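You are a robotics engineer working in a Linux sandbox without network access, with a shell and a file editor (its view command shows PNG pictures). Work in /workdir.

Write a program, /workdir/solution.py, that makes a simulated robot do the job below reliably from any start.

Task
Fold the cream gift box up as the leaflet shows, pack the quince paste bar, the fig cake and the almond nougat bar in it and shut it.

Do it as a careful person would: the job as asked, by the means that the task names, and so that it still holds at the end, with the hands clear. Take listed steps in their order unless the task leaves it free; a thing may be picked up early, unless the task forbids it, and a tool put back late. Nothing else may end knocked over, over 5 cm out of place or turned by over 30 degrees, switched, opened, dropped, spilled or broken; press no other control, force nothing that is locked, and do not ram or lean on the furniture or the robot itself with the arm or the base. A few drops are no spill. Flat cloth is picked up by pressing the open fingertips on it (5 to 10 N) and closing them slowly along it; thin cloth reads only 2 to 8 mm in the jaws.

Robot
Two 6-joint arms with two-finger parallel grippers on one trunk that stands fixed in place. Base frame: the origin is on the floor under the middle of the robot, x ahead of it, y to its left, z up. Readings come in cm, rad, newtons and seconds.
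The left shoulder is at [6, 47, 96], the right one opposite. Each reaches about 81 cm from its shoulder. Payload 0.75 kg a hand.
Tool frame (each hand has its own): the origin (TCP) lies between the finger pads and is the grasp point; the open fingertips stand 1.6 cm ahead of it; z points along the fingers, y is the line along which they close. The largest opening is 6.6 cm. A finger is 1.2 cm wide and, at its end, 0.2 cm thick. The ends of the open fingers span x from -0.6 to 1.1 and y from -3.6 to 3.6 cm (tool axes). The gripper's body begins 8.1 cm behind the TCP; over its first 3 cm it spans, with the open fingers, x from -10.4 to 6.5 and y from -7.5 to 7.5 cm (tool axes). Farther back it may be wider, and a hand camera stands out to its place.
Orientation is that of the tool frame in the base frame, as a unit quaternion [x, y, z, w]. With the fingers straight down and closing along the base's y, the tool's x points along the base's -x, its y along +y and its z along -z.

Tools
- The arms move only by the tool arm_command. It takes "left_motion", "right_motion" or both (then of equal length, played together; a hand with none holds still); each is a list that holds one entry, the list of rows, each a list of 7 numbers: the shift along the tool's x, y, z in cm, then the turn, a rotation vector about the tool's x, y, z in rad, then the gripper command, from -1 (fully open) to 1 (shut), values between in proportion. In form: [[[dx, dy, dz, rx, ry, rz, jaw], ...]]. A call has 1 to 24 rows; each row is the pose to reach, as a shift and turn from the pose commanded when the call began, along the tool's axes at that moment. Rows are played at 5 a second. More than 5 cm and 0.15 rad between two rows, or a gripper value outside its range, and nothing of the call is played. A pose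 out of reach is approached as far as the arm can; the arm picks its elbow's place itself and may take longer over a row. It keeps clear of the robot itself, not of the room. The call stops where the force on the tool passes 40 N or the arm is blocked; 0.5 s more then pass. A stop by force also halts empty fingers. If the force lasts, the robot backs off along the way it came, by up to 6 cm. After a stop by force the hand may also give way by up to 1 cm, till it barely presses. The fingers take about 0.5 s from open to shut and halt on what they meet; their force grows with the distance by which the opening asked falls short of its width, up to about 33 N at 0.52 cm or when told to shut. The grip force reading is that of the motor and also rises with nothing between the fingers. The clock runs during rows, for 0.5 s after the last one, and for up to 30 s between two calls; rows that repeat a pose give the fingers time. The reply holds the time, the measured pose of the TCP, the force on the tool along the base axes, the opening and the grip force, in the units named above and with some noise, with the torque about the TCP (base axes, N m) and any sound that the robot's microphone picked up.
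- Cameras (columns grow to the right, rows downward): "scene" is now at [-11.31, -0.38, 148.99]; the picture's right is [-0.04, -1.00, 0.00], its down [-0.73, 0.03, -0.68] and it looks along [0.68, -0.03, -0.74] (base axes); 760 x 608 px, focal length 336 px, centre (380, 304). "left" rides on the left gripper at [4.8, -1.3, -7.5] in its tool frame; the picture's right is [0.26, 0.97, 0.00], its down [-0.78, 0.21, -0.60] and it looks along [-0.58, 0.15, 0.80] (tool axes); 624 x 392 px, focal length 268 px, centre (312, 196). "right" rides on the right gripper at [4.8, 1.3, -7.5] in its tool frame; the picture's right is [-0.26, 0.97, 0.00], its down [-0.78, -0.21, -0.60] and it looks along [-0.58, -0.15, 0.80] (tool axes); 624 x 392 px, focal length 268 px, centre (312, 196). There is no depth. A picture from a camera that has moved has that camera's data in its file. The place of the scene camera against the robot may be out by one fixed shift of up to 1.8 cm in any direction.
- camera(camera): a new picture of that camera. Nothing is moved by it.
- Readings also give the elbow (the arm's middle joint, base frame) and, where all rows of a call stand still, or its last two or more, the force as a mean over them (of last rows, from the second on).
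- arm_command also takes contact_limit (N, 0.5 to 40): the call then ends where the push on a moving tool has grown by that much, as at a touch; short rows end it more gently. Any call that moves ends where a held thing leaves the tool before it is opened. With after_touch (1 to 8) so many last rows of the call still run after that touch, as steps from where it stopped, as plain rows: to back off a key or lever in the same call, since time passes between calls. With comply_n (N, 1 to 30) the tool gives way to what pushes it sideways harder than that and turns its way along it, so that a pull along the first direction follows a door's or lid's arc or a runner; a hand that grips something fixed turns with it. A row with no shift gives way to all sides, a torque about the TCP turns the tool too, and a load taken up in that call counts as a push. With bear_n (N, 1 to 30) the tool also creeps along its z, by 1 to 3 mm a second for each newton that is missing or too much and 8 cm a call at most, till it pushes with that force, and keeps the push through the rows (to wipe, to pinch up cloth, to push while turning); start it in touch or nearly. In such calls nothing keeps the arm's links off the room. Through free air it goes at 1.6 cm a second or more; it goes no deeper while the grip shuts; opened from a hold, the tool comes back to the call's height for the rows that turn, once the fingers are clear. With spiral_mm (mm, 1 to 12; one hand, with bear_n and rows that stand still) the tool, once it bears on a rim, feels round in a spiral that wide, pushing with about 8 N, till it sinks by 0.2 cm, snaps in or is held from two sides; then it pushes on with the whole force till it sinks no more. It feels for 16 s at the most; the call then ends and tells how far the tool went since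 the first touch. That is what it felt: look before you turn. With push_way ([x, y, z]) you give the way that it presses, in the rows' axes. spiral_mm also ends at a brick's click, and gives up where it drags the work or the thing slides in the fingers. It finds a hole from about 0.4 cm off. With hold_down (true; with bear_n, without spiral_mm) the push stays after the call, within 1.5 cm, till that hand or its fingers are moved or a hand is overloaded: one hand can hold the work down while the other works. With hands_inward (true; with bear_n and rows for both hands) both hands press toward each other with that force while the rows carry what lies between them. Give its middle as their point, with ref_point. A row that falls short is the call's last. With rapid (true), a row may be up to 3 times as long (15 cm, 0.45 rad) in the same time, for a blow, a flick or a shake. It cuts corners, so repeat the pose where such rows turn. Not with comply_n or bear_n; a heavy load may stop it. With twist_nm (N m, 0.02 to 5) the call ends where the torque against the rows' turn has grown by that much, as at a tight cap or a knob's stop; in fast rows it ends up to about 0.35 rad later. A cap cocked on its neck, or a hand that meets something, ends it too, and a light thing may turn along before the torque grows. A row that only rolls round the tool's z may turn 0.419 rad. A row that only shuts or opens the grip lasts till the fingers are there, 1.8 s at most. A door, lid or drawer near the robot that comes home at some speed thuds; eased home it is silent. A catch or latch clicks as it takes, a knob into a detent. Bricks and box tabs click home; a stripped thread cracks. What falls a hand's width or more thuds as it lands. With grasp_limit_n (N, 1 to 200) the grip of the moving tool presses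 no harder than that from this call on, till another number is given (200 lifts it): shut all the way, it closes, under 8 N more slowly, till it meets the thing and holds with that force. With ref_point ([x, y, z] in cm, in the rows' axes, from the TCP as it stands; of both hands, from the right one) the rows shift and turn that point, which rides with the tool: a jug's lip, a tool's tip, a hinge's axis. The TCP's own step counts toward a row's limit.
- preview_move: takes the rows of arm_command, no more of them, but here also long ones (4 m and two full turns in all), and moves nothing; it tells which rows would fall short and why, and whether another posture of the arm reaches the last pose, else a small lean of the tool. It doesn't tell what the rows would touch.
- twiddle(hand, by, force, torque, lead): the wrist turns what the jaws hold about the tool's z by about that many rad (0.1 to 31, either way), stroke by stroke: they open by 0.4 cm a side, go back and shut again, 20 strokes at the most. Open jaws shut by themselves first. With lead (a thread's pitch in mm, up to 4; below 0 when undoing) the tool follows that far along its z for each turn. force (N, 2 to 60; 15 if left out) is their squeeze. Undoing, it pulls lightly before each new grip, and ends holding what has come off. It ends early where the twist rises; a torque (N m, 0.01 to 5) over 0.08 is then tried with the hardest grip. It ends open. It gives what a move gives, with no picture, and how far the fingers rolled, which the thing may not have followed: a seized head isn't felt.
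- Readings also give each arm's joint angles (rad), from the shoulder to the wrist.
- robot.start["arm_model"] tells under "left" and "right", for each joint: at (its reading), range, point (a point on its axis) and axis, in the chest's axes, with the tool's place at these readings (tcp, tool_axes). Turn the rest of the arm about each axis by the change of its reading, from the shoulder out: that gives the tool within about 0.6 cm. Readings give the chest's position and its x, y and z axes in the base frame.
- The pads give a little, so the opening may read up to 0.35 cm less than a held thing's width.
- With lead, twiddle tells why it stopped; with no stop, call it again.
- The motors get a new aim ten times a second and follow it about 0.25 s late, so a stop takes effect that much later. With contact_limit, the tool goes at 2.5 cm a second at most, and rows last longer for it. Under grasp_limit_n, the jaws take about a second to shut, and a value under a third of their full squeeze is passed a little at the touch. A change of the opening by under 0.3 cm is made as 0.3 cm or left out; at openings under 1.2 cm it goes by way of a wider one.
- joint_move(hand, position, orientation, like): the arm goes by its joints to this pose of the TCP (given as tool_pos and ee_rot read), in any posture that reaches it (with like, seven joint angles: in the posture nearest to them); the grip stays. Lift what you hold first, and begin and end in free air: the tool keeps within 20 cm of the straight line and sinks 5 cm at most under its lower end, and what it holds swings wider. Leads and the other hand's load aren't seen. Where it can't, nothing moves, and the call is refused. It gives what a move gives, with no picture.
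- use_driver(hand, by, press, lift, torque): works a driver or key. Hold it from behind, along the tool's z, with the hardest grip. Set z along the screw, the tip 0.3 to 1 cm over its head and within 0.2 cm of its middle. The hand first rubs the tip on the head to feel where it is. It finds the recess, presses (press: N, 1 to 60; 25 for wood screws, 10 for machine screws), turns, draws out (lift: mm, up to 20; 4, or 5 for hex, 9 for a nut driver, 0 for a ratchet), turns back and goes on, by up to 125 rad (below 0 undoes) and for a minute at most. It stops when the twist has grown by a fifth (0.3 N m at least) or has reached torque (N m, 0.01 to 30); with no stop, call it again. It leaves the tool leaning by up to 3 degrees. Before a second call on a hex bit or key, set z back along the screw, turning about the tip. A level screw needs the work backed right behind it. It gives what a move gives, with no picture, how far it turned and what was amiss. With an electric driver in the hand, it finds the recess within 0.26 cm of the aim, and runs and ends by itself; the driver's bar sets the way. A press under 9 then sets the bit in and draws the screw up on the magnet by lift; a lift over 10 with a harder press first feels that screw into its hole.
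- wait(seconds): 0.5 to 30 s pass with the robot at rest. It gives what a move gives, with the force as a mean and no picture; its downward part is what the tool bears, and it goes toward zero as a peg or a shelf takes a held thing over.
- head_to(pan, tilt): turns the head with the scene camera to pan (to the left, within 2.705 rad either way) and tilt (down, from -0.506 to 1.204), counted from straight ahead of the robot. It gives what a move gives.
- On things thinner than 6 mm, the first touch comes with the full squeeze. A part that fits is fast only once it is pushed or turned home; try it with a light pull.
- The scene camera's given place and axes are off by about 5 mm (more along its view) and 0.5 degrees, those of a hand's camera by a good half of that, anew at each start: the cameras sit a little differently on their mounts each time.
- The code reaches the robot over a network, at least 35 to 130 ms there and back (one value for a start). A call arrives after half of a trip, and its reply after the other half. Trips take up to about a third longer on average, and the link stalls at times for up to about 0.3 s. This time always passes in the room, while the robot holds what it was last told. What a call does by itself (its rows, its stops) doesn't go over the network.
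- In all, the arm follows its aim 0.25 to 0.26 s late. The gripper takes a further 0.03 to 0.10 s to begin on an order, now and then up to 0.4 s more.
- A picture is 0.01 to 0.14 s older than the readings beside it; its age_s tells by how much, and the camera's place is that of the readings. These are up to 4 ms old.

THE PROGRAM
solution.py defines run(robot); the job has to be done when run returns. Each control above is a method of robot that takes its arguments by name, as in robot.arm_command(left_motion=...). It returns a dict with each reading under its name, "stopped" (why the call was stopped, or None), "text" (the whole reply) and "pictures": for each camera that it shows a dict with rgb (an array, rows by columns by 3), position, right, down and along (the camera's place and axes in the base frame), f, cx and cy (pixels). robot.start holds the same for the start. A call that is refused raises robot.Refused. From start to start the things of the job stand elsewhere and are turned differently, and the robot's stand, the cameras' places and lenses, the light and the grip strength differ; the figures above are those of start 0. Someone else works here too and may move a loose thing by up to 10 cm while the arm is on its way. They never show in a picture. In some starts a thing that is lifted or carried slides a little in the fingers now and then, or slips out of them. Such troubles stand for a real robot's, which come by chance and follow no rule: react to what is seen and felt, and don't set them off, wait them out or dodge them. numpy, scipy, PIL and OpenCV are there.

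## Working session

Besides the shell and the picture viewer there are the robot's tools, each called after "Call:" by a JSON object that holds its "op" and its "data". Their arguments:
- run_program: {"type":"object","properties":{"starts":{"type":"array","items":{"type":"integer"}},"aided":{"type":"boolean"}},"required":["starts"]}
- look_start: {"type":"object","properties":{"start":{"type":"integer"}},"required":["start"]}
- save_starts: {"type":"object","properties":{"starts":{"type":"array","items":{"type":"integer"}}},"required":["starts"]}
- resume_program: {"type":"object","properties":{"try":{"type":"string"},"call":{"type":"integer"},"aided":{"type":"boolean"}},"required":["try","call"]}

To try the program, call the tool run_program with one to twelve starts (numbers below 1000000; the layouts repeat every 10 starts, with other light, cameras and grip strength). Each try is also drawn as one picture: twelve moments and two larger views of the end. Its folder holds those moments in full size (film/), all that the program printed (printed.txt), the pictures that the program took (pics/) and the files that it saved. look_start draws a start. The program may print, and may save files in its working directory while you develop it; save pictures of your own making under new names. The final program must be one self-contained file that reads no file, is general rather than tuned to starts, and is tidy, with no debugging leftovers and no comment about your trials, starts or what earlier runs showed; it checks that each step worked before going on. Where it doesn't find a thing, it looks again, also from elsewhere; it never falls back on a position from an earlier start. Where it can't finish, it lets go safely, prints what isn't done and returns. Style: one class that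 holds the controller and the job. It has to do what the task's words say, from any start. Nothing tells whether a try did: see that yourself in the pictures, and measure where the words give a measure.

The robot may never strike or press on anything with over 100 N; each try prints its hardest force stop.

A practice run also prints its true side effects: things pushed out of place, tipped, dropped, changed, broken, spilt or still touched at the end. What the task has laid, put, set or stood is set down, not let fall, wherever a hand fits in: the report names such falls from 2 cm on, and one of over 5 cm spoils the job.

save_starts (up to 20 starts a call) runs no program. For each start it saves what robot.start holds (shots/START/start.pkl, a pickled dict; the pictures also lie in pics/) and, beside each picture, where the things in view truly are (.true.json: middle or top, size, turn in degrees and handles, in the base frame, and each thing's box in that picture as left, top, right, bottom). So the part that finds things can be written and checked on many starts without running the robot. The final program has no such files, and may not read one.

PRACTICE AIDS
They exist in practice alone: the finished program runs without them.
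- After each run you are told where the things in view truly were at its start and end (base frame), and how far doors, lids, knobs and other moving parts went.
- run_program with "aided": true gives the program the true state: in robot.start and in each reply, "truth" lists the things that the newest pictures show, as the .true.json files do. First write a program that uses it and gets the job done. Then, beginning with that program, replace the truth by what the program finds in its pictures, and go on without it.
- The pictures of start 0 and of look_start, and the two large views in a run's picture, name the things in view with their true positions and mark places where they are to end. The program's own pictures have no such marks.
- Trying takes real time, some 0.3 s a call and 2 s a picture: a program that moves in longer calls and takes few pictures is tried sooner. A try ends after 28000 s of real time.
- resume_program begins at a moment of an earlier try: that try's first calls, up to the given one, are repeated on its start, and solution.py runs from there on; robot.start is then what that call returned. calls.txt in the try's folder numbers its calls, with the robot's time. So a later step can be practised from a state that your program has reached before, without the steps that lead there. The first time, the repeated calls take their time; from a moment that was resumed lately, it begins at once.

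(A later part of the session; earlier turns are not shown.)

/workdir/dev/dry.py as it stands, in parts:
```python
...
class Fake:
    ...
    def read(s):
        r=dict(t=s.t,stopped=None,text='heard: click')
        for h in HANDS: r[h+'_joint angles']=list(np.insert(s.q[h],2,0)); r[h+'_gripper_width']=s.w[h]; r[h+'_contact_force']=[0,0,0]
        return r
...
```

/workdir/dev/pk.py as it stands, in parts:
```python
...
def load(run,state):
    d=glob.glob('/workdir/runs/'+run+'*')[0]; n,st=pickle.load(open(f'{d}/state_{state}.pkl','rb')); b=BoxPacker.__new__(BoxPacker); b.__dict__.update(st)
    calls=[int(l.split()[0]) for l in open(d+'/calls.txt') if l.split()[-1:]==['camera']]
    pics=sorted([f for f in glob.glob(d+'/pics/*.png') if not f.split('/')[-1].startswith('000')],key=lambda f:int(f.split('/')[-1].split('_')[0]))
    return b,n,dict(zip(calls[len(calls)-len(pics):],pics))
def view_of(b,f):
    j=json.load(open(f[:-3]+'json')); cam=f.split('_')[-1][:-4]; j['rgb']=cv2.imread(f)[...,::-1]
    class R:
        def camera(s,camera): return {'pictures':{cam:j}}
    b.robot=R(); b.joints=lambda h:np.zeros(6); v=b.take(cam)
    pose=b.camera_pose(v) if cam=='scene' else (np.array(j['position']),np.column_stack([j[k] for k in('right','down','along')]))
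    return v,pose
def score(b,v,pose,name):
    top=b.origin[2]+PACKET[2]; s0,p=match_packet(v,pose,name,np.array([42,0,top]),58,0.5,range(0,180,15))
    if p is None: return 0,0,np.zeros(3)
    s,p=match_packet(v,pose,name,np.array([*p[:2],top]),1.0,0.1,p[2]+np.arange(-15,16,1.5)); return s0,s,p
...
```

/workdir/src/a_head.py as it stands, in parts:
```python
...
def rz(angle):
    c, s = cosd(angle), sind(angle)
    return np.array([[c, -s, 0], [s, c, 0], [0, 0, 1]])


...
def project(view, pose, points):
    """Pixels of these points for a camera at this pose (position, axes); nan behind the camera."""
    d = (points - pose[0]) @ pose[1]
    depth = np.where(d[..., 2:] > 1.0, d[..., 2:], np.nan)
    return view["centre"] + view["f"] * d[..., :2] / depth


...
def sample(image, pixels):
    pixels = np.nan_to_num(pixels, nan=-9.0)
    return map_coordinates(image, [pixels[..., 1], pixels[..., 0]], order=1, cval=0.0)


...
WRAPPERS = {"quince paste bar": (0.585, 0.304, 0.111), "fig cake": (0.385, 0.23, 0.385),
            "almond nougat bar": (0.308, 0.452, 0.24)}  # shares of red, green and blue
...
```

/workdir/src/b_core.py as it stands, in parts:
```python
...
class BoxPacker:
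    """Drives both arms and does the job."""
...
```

```bash
cd /workdir; cat src/f_job.py src/z_dev.py dev/mk.py dev/full.py dev/pk.py dev/logs.sh dev/z.py; cat /tmp/ed.py
```

```text
    # --------------------------------------------------------------------------------------- job

    def back_off(self):
        """Lets go of whatever the hands touch and draws them back along their fingers, then upward."""
        paths = {}
        for hand in HANDS:
            self.resync(hand)
            tip, axes = self.where(hand)
            jaw = min(self.width(hand) + 1.5, OPEN)
            for back in (8, 5, 2, 0):
                try:
                    paths[hand] = self.rows(hand, [(tip, axes, jaw), (tip,), (tip - back * axes[:, 2],),
                                                   (tip - back * axes[:, 2] + back * UP,)], 1.5)
                    break
                except OutOfReach:
                    continue
        self.play(paths, grasp_limit_n=200)

    def recentre(self, slack):
        """Brings the box back to its place if it has been pushed more than this far from there."""
        origin, yaw = self.work_place()
        if np.linalg.norm(self.origin - origin) > slack or abs(wrap(self.yaw - yaw)) > 3 * slack:
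            if self.folds.get("front", 0) > 22:
                self.release_front("right", self.pinch_front("right"))
                self.inspect("front")
            else:
                self.park()
                self.place_blank()

    def achieve(self, goal, step, check):
        """Does a step, and repeats it until the check finds that it has worked."""
        for _ in range(4):
            try:
                step()
            except Failure as trouble:
                print(f"{goal}: {trouble}")
                self.back_off()
            if check():
                return
        raise Failure(f"{goal} did not work")

    def on_box(self, goal, step, check, slack=2.2):
        self.achieve(goal, lambda: self.recentre(slack) or step(), check)

    def fold_up(self):
        self.on_box("raising the front wall", self.raise_front, lambda: self.inspect("front") > 22)
        self.on_box("folding the front wall", self.fold_front, lambda: self.inspect("front") > 54, slack=7.0)
        self.on_box("raising the back wall", self.raise_back, lambda: self.inspect("back") > 32)
        self.on_box("folding the back wall", self.fold_back, lambda: self.inspect("back") > 62)
        for hand in HANDS:
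            self.on_box(f"folding the {hand} ears", lambda: self.fold_ears(hand),
                        lambda: self.inspect(f"{hand} front ear", f"{hand} back ear") > 55, slack=1.5)
        for hand in HANDS:
            self.on_box(f"raising the {hand} side", lambda: self.raise_side(hand), lambda: self.inspect(f"{hand} outer") > 28)
            self.on_box(f"latching the {hand} side", lambda: self.close_side(hand), lambda: self.side_latched(hand))

    def all_packed(self):
        self.park()
        places = self.find_packets()
        self.locate(self.take("scene"))
        return all(map(self.holds, places.values()))

    def do_job(self):
        self.achieve("laying out the work", self.prepare, lambda: self.ready)
        self.fold_up()
        self.on_box("packing", self.pack, self.all_packed)
        self.inspect("lid")
        self.on_box("shutting", self.shut, lambda: self.inspect("lid") > 80)
        self.park()


import os, pickle, base64, time, traceback
np.set_printoptions(precision=2,suppress=True,linewidth=200)
def short(n): return n.replace('right ','R').replace('left ','L').replace('front ear','fe').replace('back ear','be')
class Counter:
    def __init__(s,r,n): s.r=r; s.n=n; s.start=r.start; s.Refused=r.Refused; s.T={}; s.seen=[]; s.fresh=set(); s.f=open('log.txt','w'); s.note(r.start)
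    def note(s,r):
        if r.get('truth') and r.get('pictures'):
            s.seen=[]
            for t in r['truth']:
                n=t['name'].replace('cream gift box ','').replace('cream gift box','box').replace(' wall','').replace('lid wing','wing').replace(' flap',''); s.T[n]=t; s.seen.append(n); s.fresh.add(n)
    def __getattr__(s,k):
        def f(**kw):
            s.n+=1; r=getattr(s.r,k)(**kw)
            if k=='preview_move': return r
            if k!='camera': s.fresh=set()
            s.note(r)
            extra=[l for l in r.get('text','').split('\n') if l.strip() and not l.startswith(('stops so','t:','left_','right_','chest','head','left joints','right joints','truth'))]
            if k!='camera' and (extra or r.get('stopped')): print(f'   #{s.n} TEXT',str(extra)[:300],file=s.f); s.f.flush()
            return r
        return f
class Dev(BoxPacker):
    def log(s,*a): print(f"#{s.robot.n} {s.reading['t']:.0f}s",*a,file=s.robot.f); s.robot.f.flush()
    def mark(s,name):
        name=name.replace('the ','').replace(' ','_')
        while os.path.exists(f'state_{name}.pkl') and not getattr(s,'dry',0): name+='+'
        st={k:v for k,v in s.__dict__.items() if k not in('robot','reading','dry','VERB','note') and not callable(v)}
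        pickle.dump((s.robot.n,st),open(f'state_{name}.pkl','wb')); s.log('MARK',name)
    def truth(s,tag='',cam='scene',take=True):
        if take: s.take(cam)
        T=s.robot.T
        if 'box' in T:
            b=T['box']; s.log('TRUE',tag,b['centre'],b['yaw'],b['tilt'],{n:round(T[n]['now']) for n in s.robot.seen if 'now' in T[n] and abs(T[n]['now'])>1.5})
    def note(s,tag,*names,cams=('scene',)):
        for c in cams: s.robot.camera(camera=c)
        T=s.robot.T
        def derive():
            b=T.get('box',{})
            for w,sg in (('front',-1),('back',1)):
                if w in s.robot.fresh or not b or b['centre']==0: continue
                es=[]
                for h in HANDS:
                    n=f'{h} {w} ear'
                    if n in s.robot.fresh:
                        v=sg*(rz(-b['yaw'])@(np.array(T[n]['centre'])-b['centre']))[1]-5.75; bb=2.75*sind(T[n]['now'])
                        es.append(np.degrees(np.arccos(np.clip(v/np.hypot(2.68,bb),-1,1))-np.arctan2(bb,2.68)))
                if es: T[w]={'now':np.mean(es)+0.0,'derived':1}; s.robot.fresh.add(w)
        for c in HANDS:
            if any(n not in s.robot.fresh for n in names): derive()
            if any(n not in s.robot.fresh for n in names): s.robot.camera(camera=c)
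        derive(); b=T.get('box',{})
        s.log('  ',tag,' '.join(short(n)+':'+(('~' if 'derived' in T[n] else '')+str(round(T[n]['now'])) if n in s.robot.fresh else '?') for n in names),'box',b.get('centre'),b.get('yaw'),*(['tilt',b['tilt']] if b.get('tilt') else []),'F',np.int32(rz(-s.yaw)@s.reading['left_contact_force']),np.int32(rz(-s.yaw)@s.reading['right_contact_force']))
    def confirm(s):
        try: super().confirm()
        except Failure: s.truth('MOVED bare %.2f'%s.bare,take=False); raise
        if s.bare>0.06: s.report('confirm bare %.2f'%s.bare,())
    def keep(s,views,names):
        if getattr(s,'dry',0): return
        st={k:s.__dict__[k] for k in('origin','yaw','folds','offset','mount_error','far','table')}
        pickle.dump(([{k:(np.uint8(v.clip(0,255)) if k in('red','green','blue','card','wood') else v) for k,v in w.items() if k!='slopes'} for w in views],names,st,{n:s.robot.T[n] for n in s.robot.fresh}),open(f'insp_{s.robot.n}.pkl','wb'))
    def inspect(s,*names): r=super().inspect(*names); s.report('INSPECT',names+('front','back')); return r
    def achieve(s,goal,step,check):
        done=s.__dict__.setdefault('done',[])
        if goal in done: return
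        def chk():
            ok=check()
            if ok: done.append(goal)
            s.mark(goal+('' if ok else ' failed')); return ok
        super().achieve(goal,step,chk)
    def report(s,tag,free):
        T=s.robot.T; b=T.get('box')
        if b and b['centre']!=0: s.log('  ',tag,'at',s.origin[:2].round(1),'err',s.origin[:2]-b['centre'][:2],round(s.yaw-b['yaw'],1),' '.join(f"{short(k)}:{s.folds.get(k,0):.0f}/{round(T[k]['now']) if k in s.robot.fresh else '?'}" for k in s.folds if k in free or k in s.robot.fresh and abs(T[k]['now']-s.folds[k])>7))
    VERB=False; DATA=[]
    def play(s,paths,**k):
        ok=super().play(paths,**k)
        for h in paths: s.DATA.append((h,s.aim[h].copy(),s.joints(h),s.reading[h+'_contact_force'],s.reading.get(h+'_torque'),s.push[h]))
        return ok
    def work(s,h,*a,**k):
        super().work(h,*a,**k)
        if s.VERB:
            t,R=s.where(h); g,G=forward(h,s.goal[h]); B=rz(-s.yaw)
            s.log('      w goal',B@(g-s.origin),'err',B@(t-g),'rot',np.round(B@np.degrees(to_rotvec(R@G.T)),1),'push',np.round(B@s.push[h]),'F',np.round(B@s.reading[h+'_contact_force']),'holder err',B@(s.where(OTHER[h])[0]-forward(OTHER[h],s.goal[OTHER[h]])[0]),np.round(B@s.reading[OTHER[h]+'_contact_force']))
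    def see_packet(s,name,view,*a):
        p=super().see_packet(name,view,*a); t=s.robot.T.get(name)
        if p is None: s.log('   see',name[:3],view['camera'],'None',t and t['centre'])
        elif t and a: s.log('   see',name[:3],view['camera'],'err',p[:2]-t['centre'][:2],round(wrap(p[2]-t['yaw'],180),1))
        return p
    def pick(s,hand,name,*a):
        ok=super().pick(hand,name,*a); s.log('pick',name[:3],ok,'width',s.width(hand),'grip',s.reading.get(hand+'_grip_force')); return ok
    def carry(s,hand,name,place,way):
        ok=super().carry(hand,name,place,way); s.robot.camera(camera='scene'); t=s.robot.T.get(name,{}); s.log('carry',name[:3],ok,place,'->',way[-1][0][:2],'tilt %.0f slant %.0f lift %.1f'%(*np.degrees(np.arcsin(way[0][1][2,[1,0]])),(way[1][0]-way[0][0])[2]),'true',t.get('centre'),t.get('yaw'),t.get('tilt')); return ok
    def tipbox(s,h): return rz(-s.yaw)@(s.where(h)[0]-s.origin)
    def calibrate(s):
        t=time.process_time(); fit=super().calibrate()
        s.log('CAL n',{c:sum(x['camera']==c for x in s.sightings) for c in s.mount_error},'chi %.2f max %.1f'%(np.sqrt(np.mean(fit.fun[30:]**2)),abs(fit.fun).max()),'box',s.origin,round(s.yaw,1),'cpu %.1f'%(time.process_time()-t))
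        s.truth('cal',take=False)
    def drag(s,points,middle,turn):
        s.log('DRAG from',s.origin[:2],round(s.yaw),'turn %.0f'%turn,'to',middle[:2],{h:p[:2].tolist() for h,p in points.items()},'far',s.far); super().drag(points,middle,turn)
def run(robot):
    n,st=pickle.loads(base64.b64decode(STATE)) if STATE else (0,{})
    b=Dev(Counter(robot,n)); b.__dict__.update(st); b.VERB=False
    b.__dict__.setdefault('latched',set())
    import builtins; globals()['print']=lambda *a,**k: builtins.print(*a,**k) if k else b.log('PRINT',*a)
    try: script(b)
    except Exception: b.log('FAILED',traceback.format_exc()[-700:])
# usage: mk.py script.py [run state]
import sys,glob,base64,pickle
parts=sorted(glob.glob('/workdir/src/[a-z]_*.py')); st=''
if len(sys.argv)>2:
    d=glob.glob('/workdir/runs/'+sys.argv[2]+'*')[0]; raw=open(f'{d}/state_{sys.argv[3]}.pkl','rb').read(); st=base64.b64encode(raw).decode(); print(d.split('/')[-1],'call',pickle.loads(raw)[0])
src=''.join(open(p).read() for p in parts)+f'\nSTATE={st!r}\n'+open(sys.argv[1]).read()
compile(src,'solution.py','exec'); open('/workdir/solution.py','w').write(src)
def script(b):
    b.do_job(); b.note('END','lid','tuck','left wing','right wing')
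# offline packet scores: pk.py run call...
import sys,glob,json,pickle
exec(''.join(open(p).read() for p in sorted(glob.glob('/workdir/src/[a-f]_*.py'))))
def load(run,state):
    d=glob.glob('/workdir/runs/'+run+'*')[0]; n,st=pickle.load(open(f'{d}/state_{state}.pkl','rb')); b=BoxPacker.__new__(BoxPacker); b.__dict__.update(st)
    calls=[int(l.split()[0]) for l in open(d+'/calls.txt') if l.split()[-1:]==['camera']]
    pics=sorted([f for f in glob.glob(d+'/pics/*.png') if not f.split('/')[-1].startswith('000')],key=lambda f:int(f.split('/')[-1].split('_')[0]))
    return b,n,dict(zip(calls[len(calls)-len(pics):],pics))
def view_of(b,f):
    j=json.load(open(f[:-3]+'json')); cam=f.split('_')[-1][:-4]; j['rgb']=cv2.imread(f)[...,::-1]
    class R:
        def camera(s,camera): return {'pictures':{cam:j}}
    b.robot=R(); b.joints=lambda h:np.zeros(6); v=b.take(cam)
    pose=b.camera_pose(v) if cam=='scene' else (np.array(j['position']),np.column_stack([j[k] for k in('right','down','along')]))
    return v,pose
def score(b,v,pose,name):
    top=b.origin[2]+PACKET[2]; s0,p=match_packet(v,pose,name,np.array([42,0,top]),58,0.5,range(0,180,15))
    if p is None: return 0,0,np.zeros(3)
    s,p=match_packet(v,pose,name,np.array([*p[:2],top]),1.0,0.1,p[2]+np.arange(-15,16,1.5)); return s0,s,p
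if __name__=='__main__':
    b,n,P=load(sys.argv[1],'latching_right_side')
    for c in sys.argv[2:]:
        f=P[min(P,key=lambda k:abs(k-int(c)))]; v,pose=view_of(b,f)
        print(c,f.split('/')[-1],*[f'| {nm[:3]} %.2f %.2f {np.round(p,1)}'%(s0,s) for nm in WRAPPERS for s0,s,p in [score(b,v,pose,nm)]])
# usage: logs.sh [prefix] [grep pattern]
p=${1:-$(ls /workdir/runs | tail -1 | cut -c1-3)}; [ "$p" = "-" ] && p=$(ls /workdir/runs | tail -1 | cut -c1-3)
for d in /workdir/runs/${p}_*; do echo "== $(basename $d)"; grep -E "${2:-.}" $d/log.txt | cut -c1-260; done
# zoom of pictures by call number: z.py run call... 
import sys,cv2,glob,numpy as np
d=glob.glob('/workdir/runs/'+sys.argv[1]+'*')[0]; ims=[]
calls=[int(l.split()[0]) for l in open(d+'/calls.txt') if l.split()[-1:]==['camera']]
pics=sorted([f for f in glob.glob(d+'/pics/*.png') if not f.split('/')[-1].startswith('000')],key=lambda f:int(f.split('/')[-1].split('_')[0]))
calls=calls[len(calls)-len(pics):]
for n in sys.argv[2:]:
    k=int(np.argmin([abs(c-int(n)) for c in calls])); f=pics[k]; im=cv2.imread(f)
    im=cv2.resize(im[175:345,245:515],(540,340),interpolation=cv2.INTER_CUBIC) if 'scene' in f else cv2.resize(im,(540,340),interpolation=cv2.INTER_AREA)
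    cv2.putText(im,f'#{calls[k]} '+f.split('/')[-1],(3,14),0,0.5,(0,0,255)); ims.append(im)
while len(ims)%3 and len(ims)>3: ims.append(ims[0]*0)
cv2.imwrite('/workdir/v/b.png',np.vstack([np.hstack(ims[i:i+3]) for i in range(0,len(ims),3)]))
def sub(p,a,b,n=1):
    p='/workdir/'+p; s=open(p).read(); assert s.count(a)==n,(p,a,s.count(a)); open(p,'w').write(s.replace(a,b))
def between(p,a,b,new):
    p='/workdir/'+p; s=open(p).read(); i=s.index(a); j=s.index(b,i) if b else len(s); open(p,'w').write(s[:i]+new+s[j:])
```

```bash
cd /workdir; ls runs | tail -20; python3 dev/pk.py 076_start17 432 447 467 470 478; python3 - <<'E'
import sys; sys.argv=['x']
exec(open('/workdir/dev/pk.py').read().split("if __name__")[0])
ims=[]
for run,c in (('076_start17',467),('076_start13',447),('076_start10',470),('076_start16',470),('076_start18',470)):
    b,n,P=load(run,'latching_right_side')
    import pickle
    d=glob.glob('/workdir/runs/'+run)[0]
    try: n2=pickle.load(open(d+'/state_packing.pkl','rb'))[0]
    except: n2=c
    k=max(k for k in P if k<=n2 and 'scene' in P[k]); im=cv2.imread(P[k]); print(run,k,P[k])
    ims.append(cv2.resize(im[215:345,290:470],(540,390),interpolation=cv2.INTER_CUBIC))
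ims.append(ims[0]*0)
cv2.imwrite('/workdir/v/b.png',np.vstack([np.hstack(ims[:3]),np.hstack(ims[3:])]))
E
```

```text
072_start9
073_start9
074_start0
074_start1
074_start2
074_start3
074_start6
074_start7
075_start10
075_start11
075_start12
075_start13
075_start14
075_start15
076_start10
076_start13
076_start16
076_start17
076_start18
076_start19
432 458_scene.png | qui 0.94 0.97 [35.8 46.  58.5] | fig 0.64 0.69 [ 34.6 -46.7 130.5] | alm 1.10 1.20 [ 34.4 -46.6 129. ]
447 473_left.png | qui 1.35 1.54 [35.5 46.7 52.5] | fig 0.63 0.74 [35.5 46.8 52.5] | alm 0.63 0.74 [35.5 46.8 52.5]
467 493_scene.png | qui 0.64 0.69 [ 34.5 -46.7 130.5] | fig 0.67 0.70 [37.5  6.  -1.5] | alm 1.11 1.21 [ 34.4 -46.6 129. ]
470 496_left.png | qui 0.65 0.66 [ 82.7  23.1 120. ] | fig 0.88 0.93 [37.8  6.8 -1.5] | alm 0.52 0.53 [37.9  6.8 -1.5]
478 504_left.png | qui 0.80 0.88 [85.8 15.9 96. ] | fig 0.44 0.46 [80.  18.9  6. ] | alm 0.44 0.46 [80.  18.9  6. ]
076_start17 467 /workdir/runs/076_start17/pics/493_scene.png
076_start13 573 /workdir/runs/076_start13/pics/599_scene.png
076_start10 524 /workdir/runs/076_start10/pics/549_scene.png
076_start16 514 /workdir/runs/076_start16/pics/538_scene.png
076_start18 497 /workdir/runs/076_start18/pics/523_scene.png
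```

View /workdir/v/b.png

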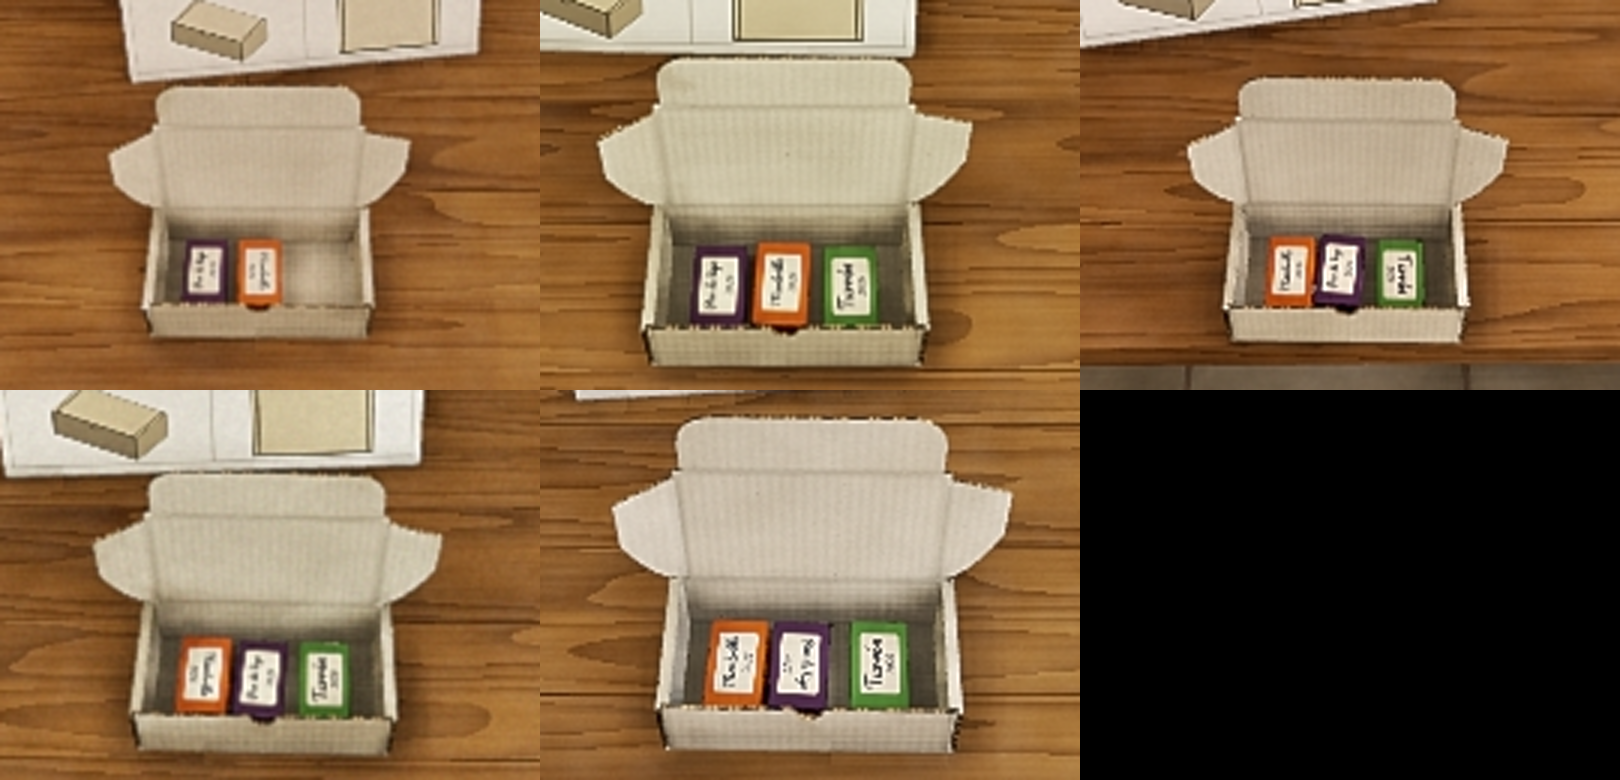

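```bash
cd /workdir; ls shots | tr '\n' ' '; ls shots/3 shots/3/pics; ls runs/076_start17/pics | head -8; ls runs/076_start17 | head -60 | tr '\n' ' '; python3 -c "
import json;d=json.load(open('shots/3/pics/000_scene.true.json'));print([t for t in (d if isinstance(d,list) else d['things']) if 'bar' in t['name']][:1])"; grep -E "see|carry|pick" runs/076_start17/log.txt | head -40
```

```text
0 1 10 11 12 13 14 15 16 17 18 19 2 20 21 22 23 24 25 26 27 28 29 3 4 5 6 7 8 9 shots/3:
pics
start.pkl

shots/3/pics:
000_left.json
000_left.png
000_left.true.json
000_right.json
000_right.png
000_right.true.json
000_scene.json
000_scene.png
000_scene.true.json
000_left.json
000_left.png
000_right.json
000_right.png
000_scene.json
000_scene.png
003_scene.json
003_scene.png
calls.txt film film.png insp_117.pkl insp_133.pkl insp_165.pkl insp_188.pkl insp_200.pkl insp_225.pkl insp_250.pkl insp_276.pkl insp_334.pkl insp_366.pkl insp_411.pkl log.txt pics printed.txt solution.py state_cleared.pkl state_folding_back_wall.pkl state_folding_front_wall.pkl state_folding_left_ears.pkl state_folding_right_ears.pkl state_latching_left_side.pkl state_latching_right_side.pkl state_laying_out_work.pkl state_raising_back_wall.pkl state_raising_front_wall.pkl state_raising_left_side.pkl state_raising_right_side.pkl state_surveyed.pkl [{'name': 'quince paste bar', 'centre': [55.2, 33.1, 75.0], 'size': [7.8, 4.2, 2.1], 'yaw': -3.0, 'tilt': 0, 'foot_top_z': [74.0, 76.1], 'box': [326, 181, 347, 205]}]
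#20 23s    see qui left err [-0.1 -0.5] -1.5
#22 28s pick qui True width 4.12 grip 4.7
#29 38s carry qui True [36.2 33.1 75. ] -> [36. 46.] tilt 0 slant 0 lift 2.5 true [35.8, 46.5, 75.0] -129.0 0
#35 46s    see fig left err [-0.2 -0.8] -1.5
#37 50s pick fig True width 4.12 grip 4.2
#44 60s carry fig True [46.3 30.7 27. ] -> [47. 46.] tilt 0 slant 0 lift 2.5 true [47.0, 47.1, 75.0] 51.0 0
#50 67s    see alm right err [-1.3 -0.6] 0.0
#52 71s pick alm True width 4.12 grip 3.9
#59 80s carry alm True [ 28.8 -38.1   9. ] -> [ 34. -46.] tilt 0 slant 0 lift 2.5 true [35.6, -46.1, 75.0] 131.0 0
#418 621s    see fig left err [ 0.  -0.5] -1.5
#420 625s pick fig True width 4.12 grip 4.1
#428 640s carry fig True [46.8 46.3 49.5] -> [37.29  5.61] tilt 0 slant 15 lift 2.5 true [37.7, 6.3, 75.3] 1.0 0
#432 649s    see fig scene None [37.7, 6.3, 75.3]
#434 651s    see fig scene None [37.7, 6.3, 75.3]
#435 651s    see fig left None [37.7, 6.3, 75.3]
#436 651s    see fig right None [37.7, 6.3, 75.3]
#438 654s    see fig scene None [37.7, 6.3, 75.3]
#439 654s    see fig left None [37.7, 6.3, 75.3]
#440 654s    see fig right None [37.7, 6.3, 75.3]
#442 657s    see fig scene None [37.7, 6.3, 75.3]
#443 657s    see fig left None [37.7, 6.3, 75.3]
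#444 657s    see fig right None [37.7, 6.3, 75.3]
#446 660s    see fig scene None [37.7, 6.3, 75.3]
#447 660s    see fig left None [37.7, 6.3, 75.3]
#453 667s    see qui left err [-0.1 -0.2] 0.0
#455 671s pick qui True width 4.12 grip 4.0
#463 687s carry qui True [35.8 46.  58.5] -> [37.11  0.73] tilt 0 slant 15 lift 2.5 true [37.6, 1.2, 75.3] -180.0 0
#467 696s    see qui scene None [37.6, 1.2, 75.3]
#467 696s    see fig scene None [37.7, 6.5, 75.3]
#469 698s    see qui scene None [37.6, 1.2, 75.3]
#469 698s    see fig scene None [37.7, 6.5, 75.3]
#470 698s    see qui left None [37.6, 1.2, 75.3]
#471 698s    see qui right None [37.6, 1.2, 75.3]
#473 702s    see qui scene None [37.6, 1.2, 75.3]
#474 702s    see qui left None [37.6, 1.2, 75.3]
#475 702s    see qui right None [37.6, 1.2, 75.3]
#477 704s    see qui scene None [37.6, 1.2, 75.3]
#481 711s    see qui scene None [37.6, 1.2, 75.3]
#481 711s    see fig scene None [37.7, 6.5, 75.3]
#483 713s    see qui scene None [37.6, 1.2, 75.3]
```

```bash
cd /workdir; cat > dev/pk2.py <<'E'
import sys; A=sys.argv[1:]; sys.argv=['x']
exec(open('/workdir/dev/pk.py').read().split("if __name__")[0])
def layers_img(v):
    rgb=np.dstack([v[k] for k in('red','green','blue')]); light=rgb.sum(2)
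    return [np.clip(1.6-np.linalg.norm(rgb/(light[...,None]+1)-c,axis=2)/0.06,0,1) for c in (*WRAPPERS.values(),1/3)],light
ims=[]
for run,c in (('076_start17',467),('076_start13',573),('076_start10',524),('076_start18',497)):
    b,n,P=load(run,'latching_right_side')
    k=max(k for k in P if k<=c and 'scene' in P[k]); v,pose=view_of(b,P[k]); L,light=layers_img(v)
    a=np.uint8(255*np.dstack([L[1],L[2],L[0]])); w=np.uint8(255*L[3]*np.clip(light/200-0.7,0,1))
    row=[cv2.imread(P[k]),a,np.dstack([w]*3)]
    ims.append(np.hstack([cv2.resize(r[250:345,290:470],(540,285),interpolation=cv2.INTER_NEAREST) for r in row]))
    print(run,b.white)
cv2.imwrite('/workdir/v/b.png',np.vstack(ims))
E
python3 dev/pk2.py
```

```text
076_start17 {'scene': array([198.91595, 183.73865, 164.24966], dtype=float32), 'left': array([197.16544, 189.10551, 168.51569], dtype=float32), 'right': array([225.45963, 213.49887, 190.4519 ], dtype=float32)}
076_start13 {'scene': array([211.44925, 204.09764, 178.88853], dtype=float32), 'left': array([245.18991, 232.17856, 195.80487], dtype=float32), 'right': array([224.9216 , 214.47412, 180.5601 ], dtype=float32)}
076_start10 {'scene': array([203.64719, 189.38345, 168.42825], dtype=float32), 'left': array([223.56456, 217.16896, 198.84767], dtype=float32), 'right': array([209.7666 , 202.1824 , 183.28072], dtype=float32)}
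076_start18 {'scene': array([214.74963, 205.259  , 190.75958], dtype=float32), 'left': array([230.24783, 225.12773, 208.6922 ], dtype=float32), 'right': array([229.78545, 233.3983 , 220.06865], dtype=float32)}
```

View /workdir/v/b.png

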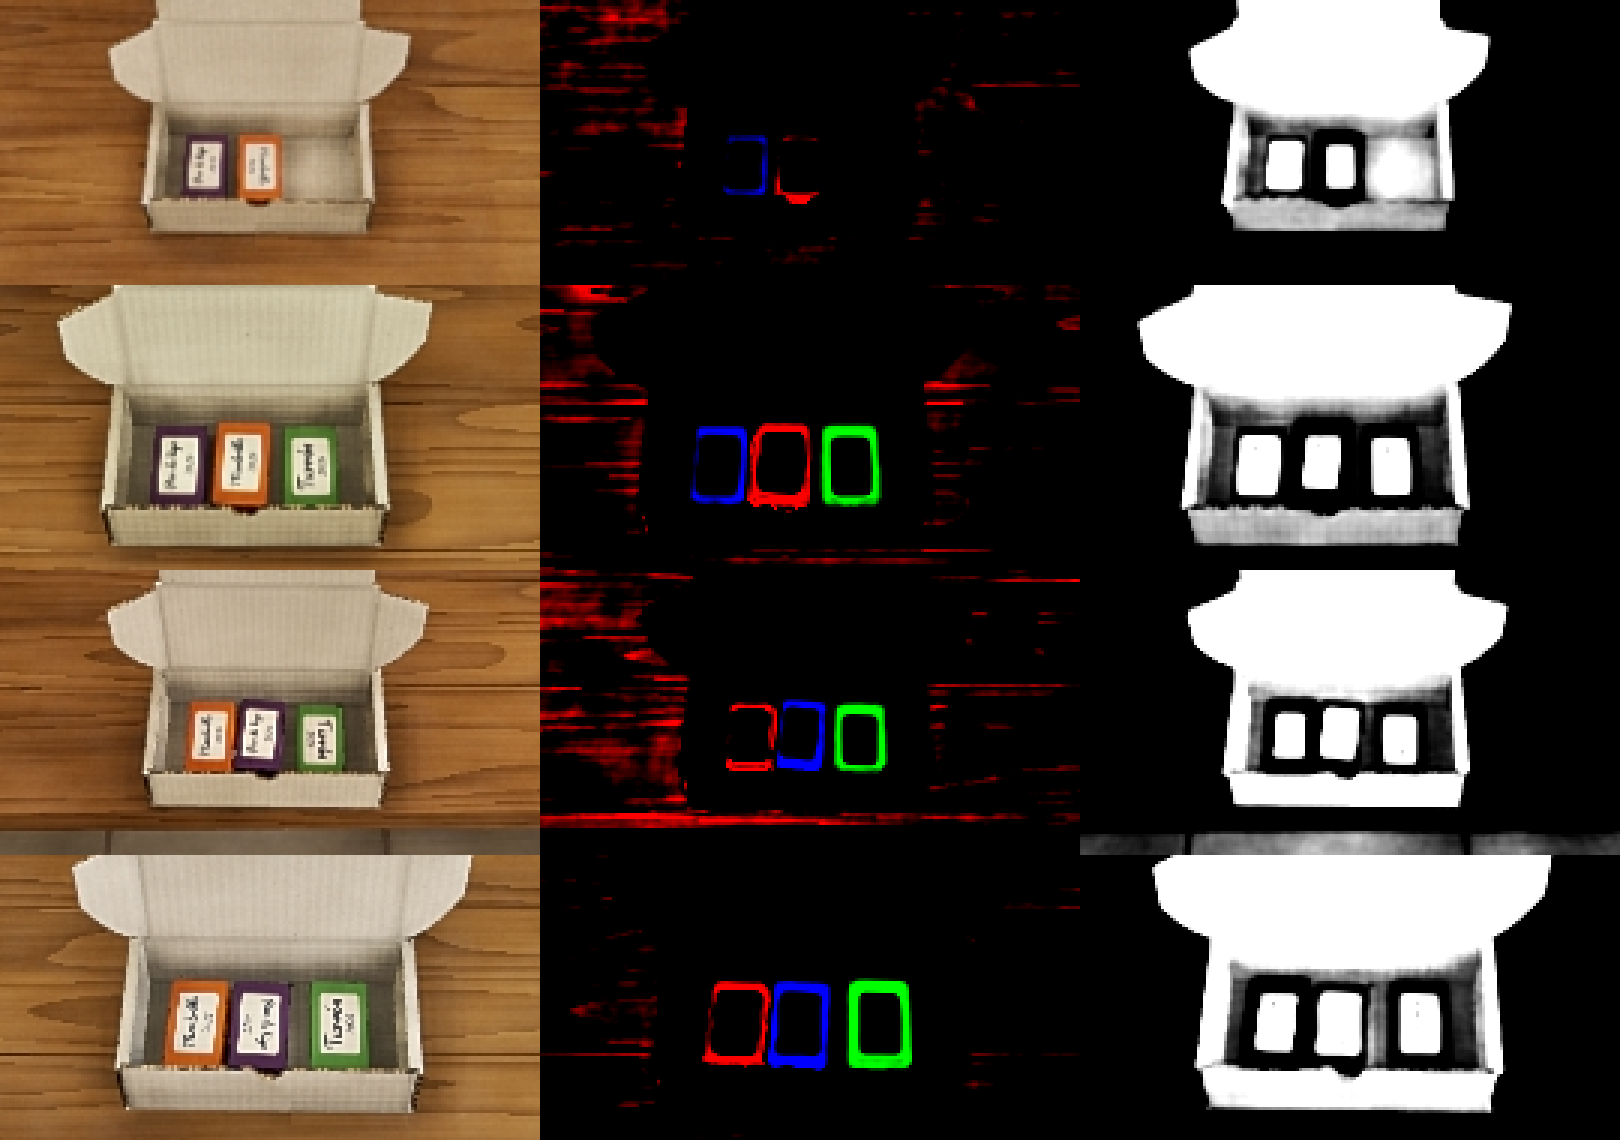

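```bash
cd /workdir; cat > dev/pk3.py <<'E'
import sys; A=sys.argv[1:]; sys.argv=['x']
exec(open('/workdir/dev/pk.py').read().split("if __name__")[0])
def hs(rgb):
    a=rgb@[1,-.5,-.5]; b=rgb@[0,.866,-.866]; return np.degrees(np.arctan2(b,a)),np.hypot(a,b)/(rgb.max(-1)+1)
def frame_pts(c,yaw):
    P=[(u,s*1.8) for u in np.linspace(-3.4,3.4,9) for s in(-1,1)]+[(s*3.35,v) for v in(-1,0,1) for s in(-1,1)]
    return np.array([(*p,0) for p in P])@rz(yaw).T+c
for s in range(30):
    d=f'/workdir/shots/{s}/pics/000_scene'; T=json.load(open(d+'.true.json')); T=T if isinstance(T,list) else T['things']
    b=BoxPacker.__new__(BoxPacker); b.white={}; b.mount_error={'scene':np.zeros(6)}; b.origin=np.array([0,0,74.])
    v,pose=view_of(b,d+'.png'); out=[]
    for nm in WRAPPERS:
        s0,sc,p=score(b,v,pose,nm); t=[t for t in T if t['name']==nm]
        if not t or np.hypot(*(p[:2]-t[0]['centre'][:2]))>3: out.append(f'{nm[:3]} --- {sc:.2f}          '); continue
        px=project(v,pose,frame_pts([*p[:2],76.1],p[2])); rgb=np.stack([sample(v[k],px) for k in('red','green','blue')],-1); h,sa=hs(rgb)
        out.append(f'{nm[:3]} {sc:.2f} h{np.median(h):4.0f}±{h.std():2.0f} s{np.median(sa):.2f}')
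    w=v['wood'][200:350,200:550]>0.5; rgb=np.dstack([v[k] for k in('red','green','blue')])[200:350,200:550][w]; h,sa=hs(rgb)
    print(s,' | '.join(out),'wood',np.percentile(h,[2,50,98]).round(),np.median(sa).round(2))
E
python3 dev/pk3.py
```

```text
0 qui 1.22 h  26± 1 s0.62 | fig 1.32 h -68±16 s0.36 | alm 1.24 h 109± 7 s0.36 wood [25. 29. 34.] 0.5
1 qui 1.19 h  23± 2 s0.60 | fig 1.27 h -60±13 s0.38 | alm 1.38 h 104± 5 s0.36 wood [25. 29. 32.] 0.55
2 qui 1.20 h  23± 2 s0.60 | fig 1.23 h -71± 9 s0.31 | alm 1.47 h  96± 4 s0.40 wood [23. 29. 32.] 0.54
3 qui 0.99 h  25± 2 s0.62 | fig 1.33 h -61±10 s0.29 | alm 1.20 h  98±95 s0.29 wood [26. 30. 35.] 0.48
4 qui 1.03 h  25± 3 s0.54 | fig 0.95 h -37±15 s0.20 | alm 1.32 h 103± 7 s0.35 wood [26. 30. 33.] 0.56
5 qui 1.08 h  24± 1 s0.59 | fig 1.30 h -57±13 s0.33 | alm 1.41 h 105± 4 s0.37 wood [26. 30. 31.] 0.56
6 qui 1.15 h  25± 1 s0.68 | fig 1.25 h -54±12 s0.37 | alm 1.48 h  96± 6 s0.40 wood [24. 29. 33.] 0.57
7 qui 1.13 h  25± 2 s0.64 | fig 1.16 h -37±11 s0.28 | alm 1.49 h 105± 5 s0.37 wood [24. 30. 32.] 0.55
8 qui 1.22 h  26± 2 s0.60 | fig 1.19 h -65±21 s0.36 | alm 1.39 h 103± 7 s0.37 wood [27. 29. 32.] 0.54
9 qui 1.18 h  26± 1 s0.64 | fig 1.09 h -42±13 s0.24 | alm 1.45 h 102± 7 s0.36 wood [26. 29. 32.] 0.55
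10 qui 1.11 h  22± 3 s0.56 | fig 1.20 h -72±24 s0.39 | alm 1.26 h 108± 7 s0.40 wood [25. 29. 33.] 0.55
11 qui 1.22 h  25± 1 s0.61 | fig 1.31 h -70±20 s0.38 | alm 1.41 h 100± 9 s0.36 wood [25. 30. 32.] 0.52
12 qui 1.14 h  27± 2 s0.64 | fig 1.25 h -50±10 s0.36 | alm 1.48 h  96± 6 s0.40 wood [26. 29. 36.] 0.58
13 qui 0.94 h  24± 1 s0.62 | fig 1.26 h -48± 7 s0.33 | alm 1.35 h  96±34 s0.34 wood [26. 30. 33.] 0.56
14 qui 1.05 h  24± 3 s0.59 | fig 1.09 h -42±13 s0.25 | alm 1.36 h 103±10 s0.35 wood [27. 30. 33.] 0.56
15 qui 1.02 h  23± 3 s0.60 | fig 1.29 h -56±10 s0.32 | alm 1.37 h 103± 6 s0.36 wood [25. 30. 34.] 0.54
16 qui 1.10 h  22± 2 s0.60 | fig 1.07 h -50±14 s0.27 | alm 1.42 h 105± 4 s0.34 wood [24. 29. 32.] 0.55
17 qui 1.00 h  24± 2 s0.61 | fig 0.88 h -27±16 s0.25 | alm 1.29 h  99± 4 s0.34 wood [26. 30. 35.] 0.55
18 qui 1.21 h  28± 2 s0.65 | fig 1.11 h -71±28 s0.32 | alm 1.47 h 104± 5 s0.39 wood [28. 31. 35.] 0.53
19 qui 1.10 h  26± 2 s0.60 | fig 1.12 h -52±12 s0.21 | alm 1.34 h 107± 5 s0.35 wood [26. 31. 34.] 0.5
20 qui 1.17 h  26± 2 s0.60 | fig 1.19 h -52±30 s0.35 | alm 1.26 h 102±58 s0.36 wood [26. 29. 34.] 0.56
21 qui 1.09 h  27± 2 s0.58 | fig 1.27 h -68±15 s0.38 | alm 1.36 h 106± 6 s0.33 wood [26. 29. 33.] 0.51
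22 qui 1.11 h  23± 2 s0.62 | fig 1.17 h -49±11 s0.26 | alm 1.47 h 102± 4 s0.35 wood [24. 29. 33.] 0.55
23 qui 1.05 h  26± 1 s0.60 | fig 1.34 h -57± 7 s0.30 | alm 1.23 h  96±84 s0.31 wood [26. 30. 35.] 0.51
24 qui 1.22 h  25± 2 s0.61 | fig 1.33 h -54± 8 s0.30 | alm 1.40 h 106±10 s0.37 wood [26. 30. 35.] 0.52
25 qui 1.04 h  24± 3 s0.62 | fig 1.22 h -54±10 s0.32 | alm 1.40 h 103± 8 s0.37 wood [25. 29. 31.] 0.56
26 qui 1.12 h  25± 1 s0.68 | fig 1.19 h -39±12 s0.36 | alm 1.54 h  99± 4 s0.38 wood [26. 29. 32.] 0.58
27 qui 1.20 h  25± 1 s0.64 | fig 1.26 h -49±10 s0.31 | alm 1.43 h 104± 8 s0.35 wood [26. 29. 34.] 0.53
28 qui 1.05 h  26± 2 s0.64 | fig 1.19 h -58±31 s0.36 | alm 1.41 h 102± 6 s0.36 wood [27. 30. 34.] 0.54
29 qui 1.16 h  25± 2 s0.62 | fig 1.10 h -37±13 s0.27 | alm 1.33 h 104± 6 s0.35 wood [26. 29. 34.] 0.52
```

```bash
cd /workdir; grep -H "MOVED" runs/*/log.txt | cut -c1-200 | tail -20; grep -H "carry.*False\|pick.*False" runs/*/log.txt | cut -c1-200 | tail -20; cat runs/076_start17/printed.txt | head
```

```text
runs/068_start3/log.txt:#471 706s TRUE MOVED bare 0.15 [37.0, -1.8, 74.1] -93.0 0 {'left top': 81, 'left inner': 98, 'left front ear': 90, 'left outer': 90, 'left wing': 4, 'lid': 18, 'left back ear':
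runs/068_start3/log.txt:#484 733s TRUE MOVED bare 0.14 [37.4, -3.6, 74.1] -96.0 0 {'left top': 81, 'left inner': 98, 'left wing': 4, 'left front ear': 90, 'left outer': 90, 'lid': 18, 'left back ear':
runs/068_start3/log.txt:#494 751s TRUE MOVED bare 0.17 [37.8, -2.5, 74.1] -95.0 0 {'right front ear': 68, 'front': 89, 'lid': 19, 'right back ear': 76, 'left wing': 4, 'back': 88, 'left top': 81}
runs/075_start11/log.txt:#493 705s TRUE MOVED bare 0.38 [30.3, -18.2, 74.1] -32.0 0 {'front': 90, 'right front ear': 86, 'lid': 3, 'right back ear': 84, 'right outer': 46, 'right inner': -10, 'back': 
runs/075_start12/log.txt:#473 684s TRUE MOVED bare 0.26 [30.1, -16.1, 74.1] -34.0 0 {'right front ear': 87, 'front': 90, 'lid': 2, 'right outer': 45, 'right back ear': 84, 'right inner': -3, 'back': 8
runs/068_start2/log.txt:#331 524s carry qui False [23.9 23.3 84. ] -> [34. 46. 50.] true [23.7, 23.9, 75.0] 84.0 0
runs/068_start2/log.txt:#343 543s carry qui False [23.6 23.4 84. ] -> [34. 46. 50.] true [23.4, 24.0, 75.0] 84.0 0
runs/068_start2/log.txt:#355 563s carry qui False [23.4 23.6 85.5] -> [34. 46. 50.] true [23.3, 24.1, 75.0] 84.0 0
runs/068_start2/log.txt:#367 584s carry qui False [23.3 23.7 87. ] -> [34. 46. 50.] true [23.1, 24.3, 75.0] 84.0 0
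runs/068_start2/log.txt:#395 624s carry qui False [23.2 23.8 85.5] -> [34. 46. 50.] true [22.9, 24.4, 75.0] 83.0 0
runs/068_start2/log.txt:#407 644s carry qui False [23.  23.9 84. ] -> [34. 46. 50.] true [22.6, 24.4, 75.0] 84.0 0
runs/068_start2/log.txt:#419 665s carry qui False [22.7 23.9 84. ] -> [34. 46. 50.] true [22.4, 24.5, 75.0] 84.0 0
runs/068_start2/log.txt:#431 686s carry qui False [22.6 24.  85.5] -> [34. 46. 50.] true [22.3, 24.7, 75.0] 85.0 0
runs/068_start2/log.txt:#443 704s carry qui False [22.5 24.1 87. ] -> [34. 46. 50.] true [21.9, 24.8, 75.0] 85.0 0
runs/068_start2/log.txt:#455 723s carry qui False [22.3 24.3 87. ] -> [34. 46. 50.] true [21.6, 24.9, 75.0] 84.0 0
runs/068_start2/log.txt:#467 743s carry qui False [22.  24.4 84. ] -> [34. 46. 50.] true [21.4, 25.1, 75.0] 85.0 0
runs/068_start2/log.txt:#474 754s pick qui False width 6.6 grip 0.0
runs/068_start2/log.txt:#475 754s carry qui False [21.8 24.6 84. ] -> [34. 46. 50.] true [21.4, 25.1, 75.0] 85.0 0
runs/068_start2/log.txt:#482 767s pick qui False width 6.6 grip 0.1
runs/068_start2/log.txt:#483 767s carry qui False [21.8 24.6 84. ] -> [34. 46. 50.] true [21.4, 25.1, 75.0] 85.0 0
runs/068_start4/log.txt:#34 46s pick fig False width 6.6 grip 0.0
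runs/068_start4/log.txt:#35 46s carry fig False [47.8 36.2 31.5] -> [49. 46. 50.] true [46.1, 30.1, 75.0] 34.0 0
runs/074_start2/log.txt:#43 59s carry fig False [53.1 29.2 15. ] -> [53. 46.] tilt 0 slant 0 lift 2.5 true [52.7, 39.1, 75.0] 34.0 0
runs/075_start13/log.txt:#62 77s carry alm False [ 23.4 -27.4  66. ] -> [ 34. -46.] tilt 0 slant 30 lift 2.5 true [23.2, -28.0, 75.0] 65.0 0
runs/076_start13/log.txt:#27 36s carry qui False [56.2 33.7 -3. ] -> [56. 46.] tilt 0 slant 0 lift 2.5 true [55.4, 43.0, 75.0] 39.0 0
```

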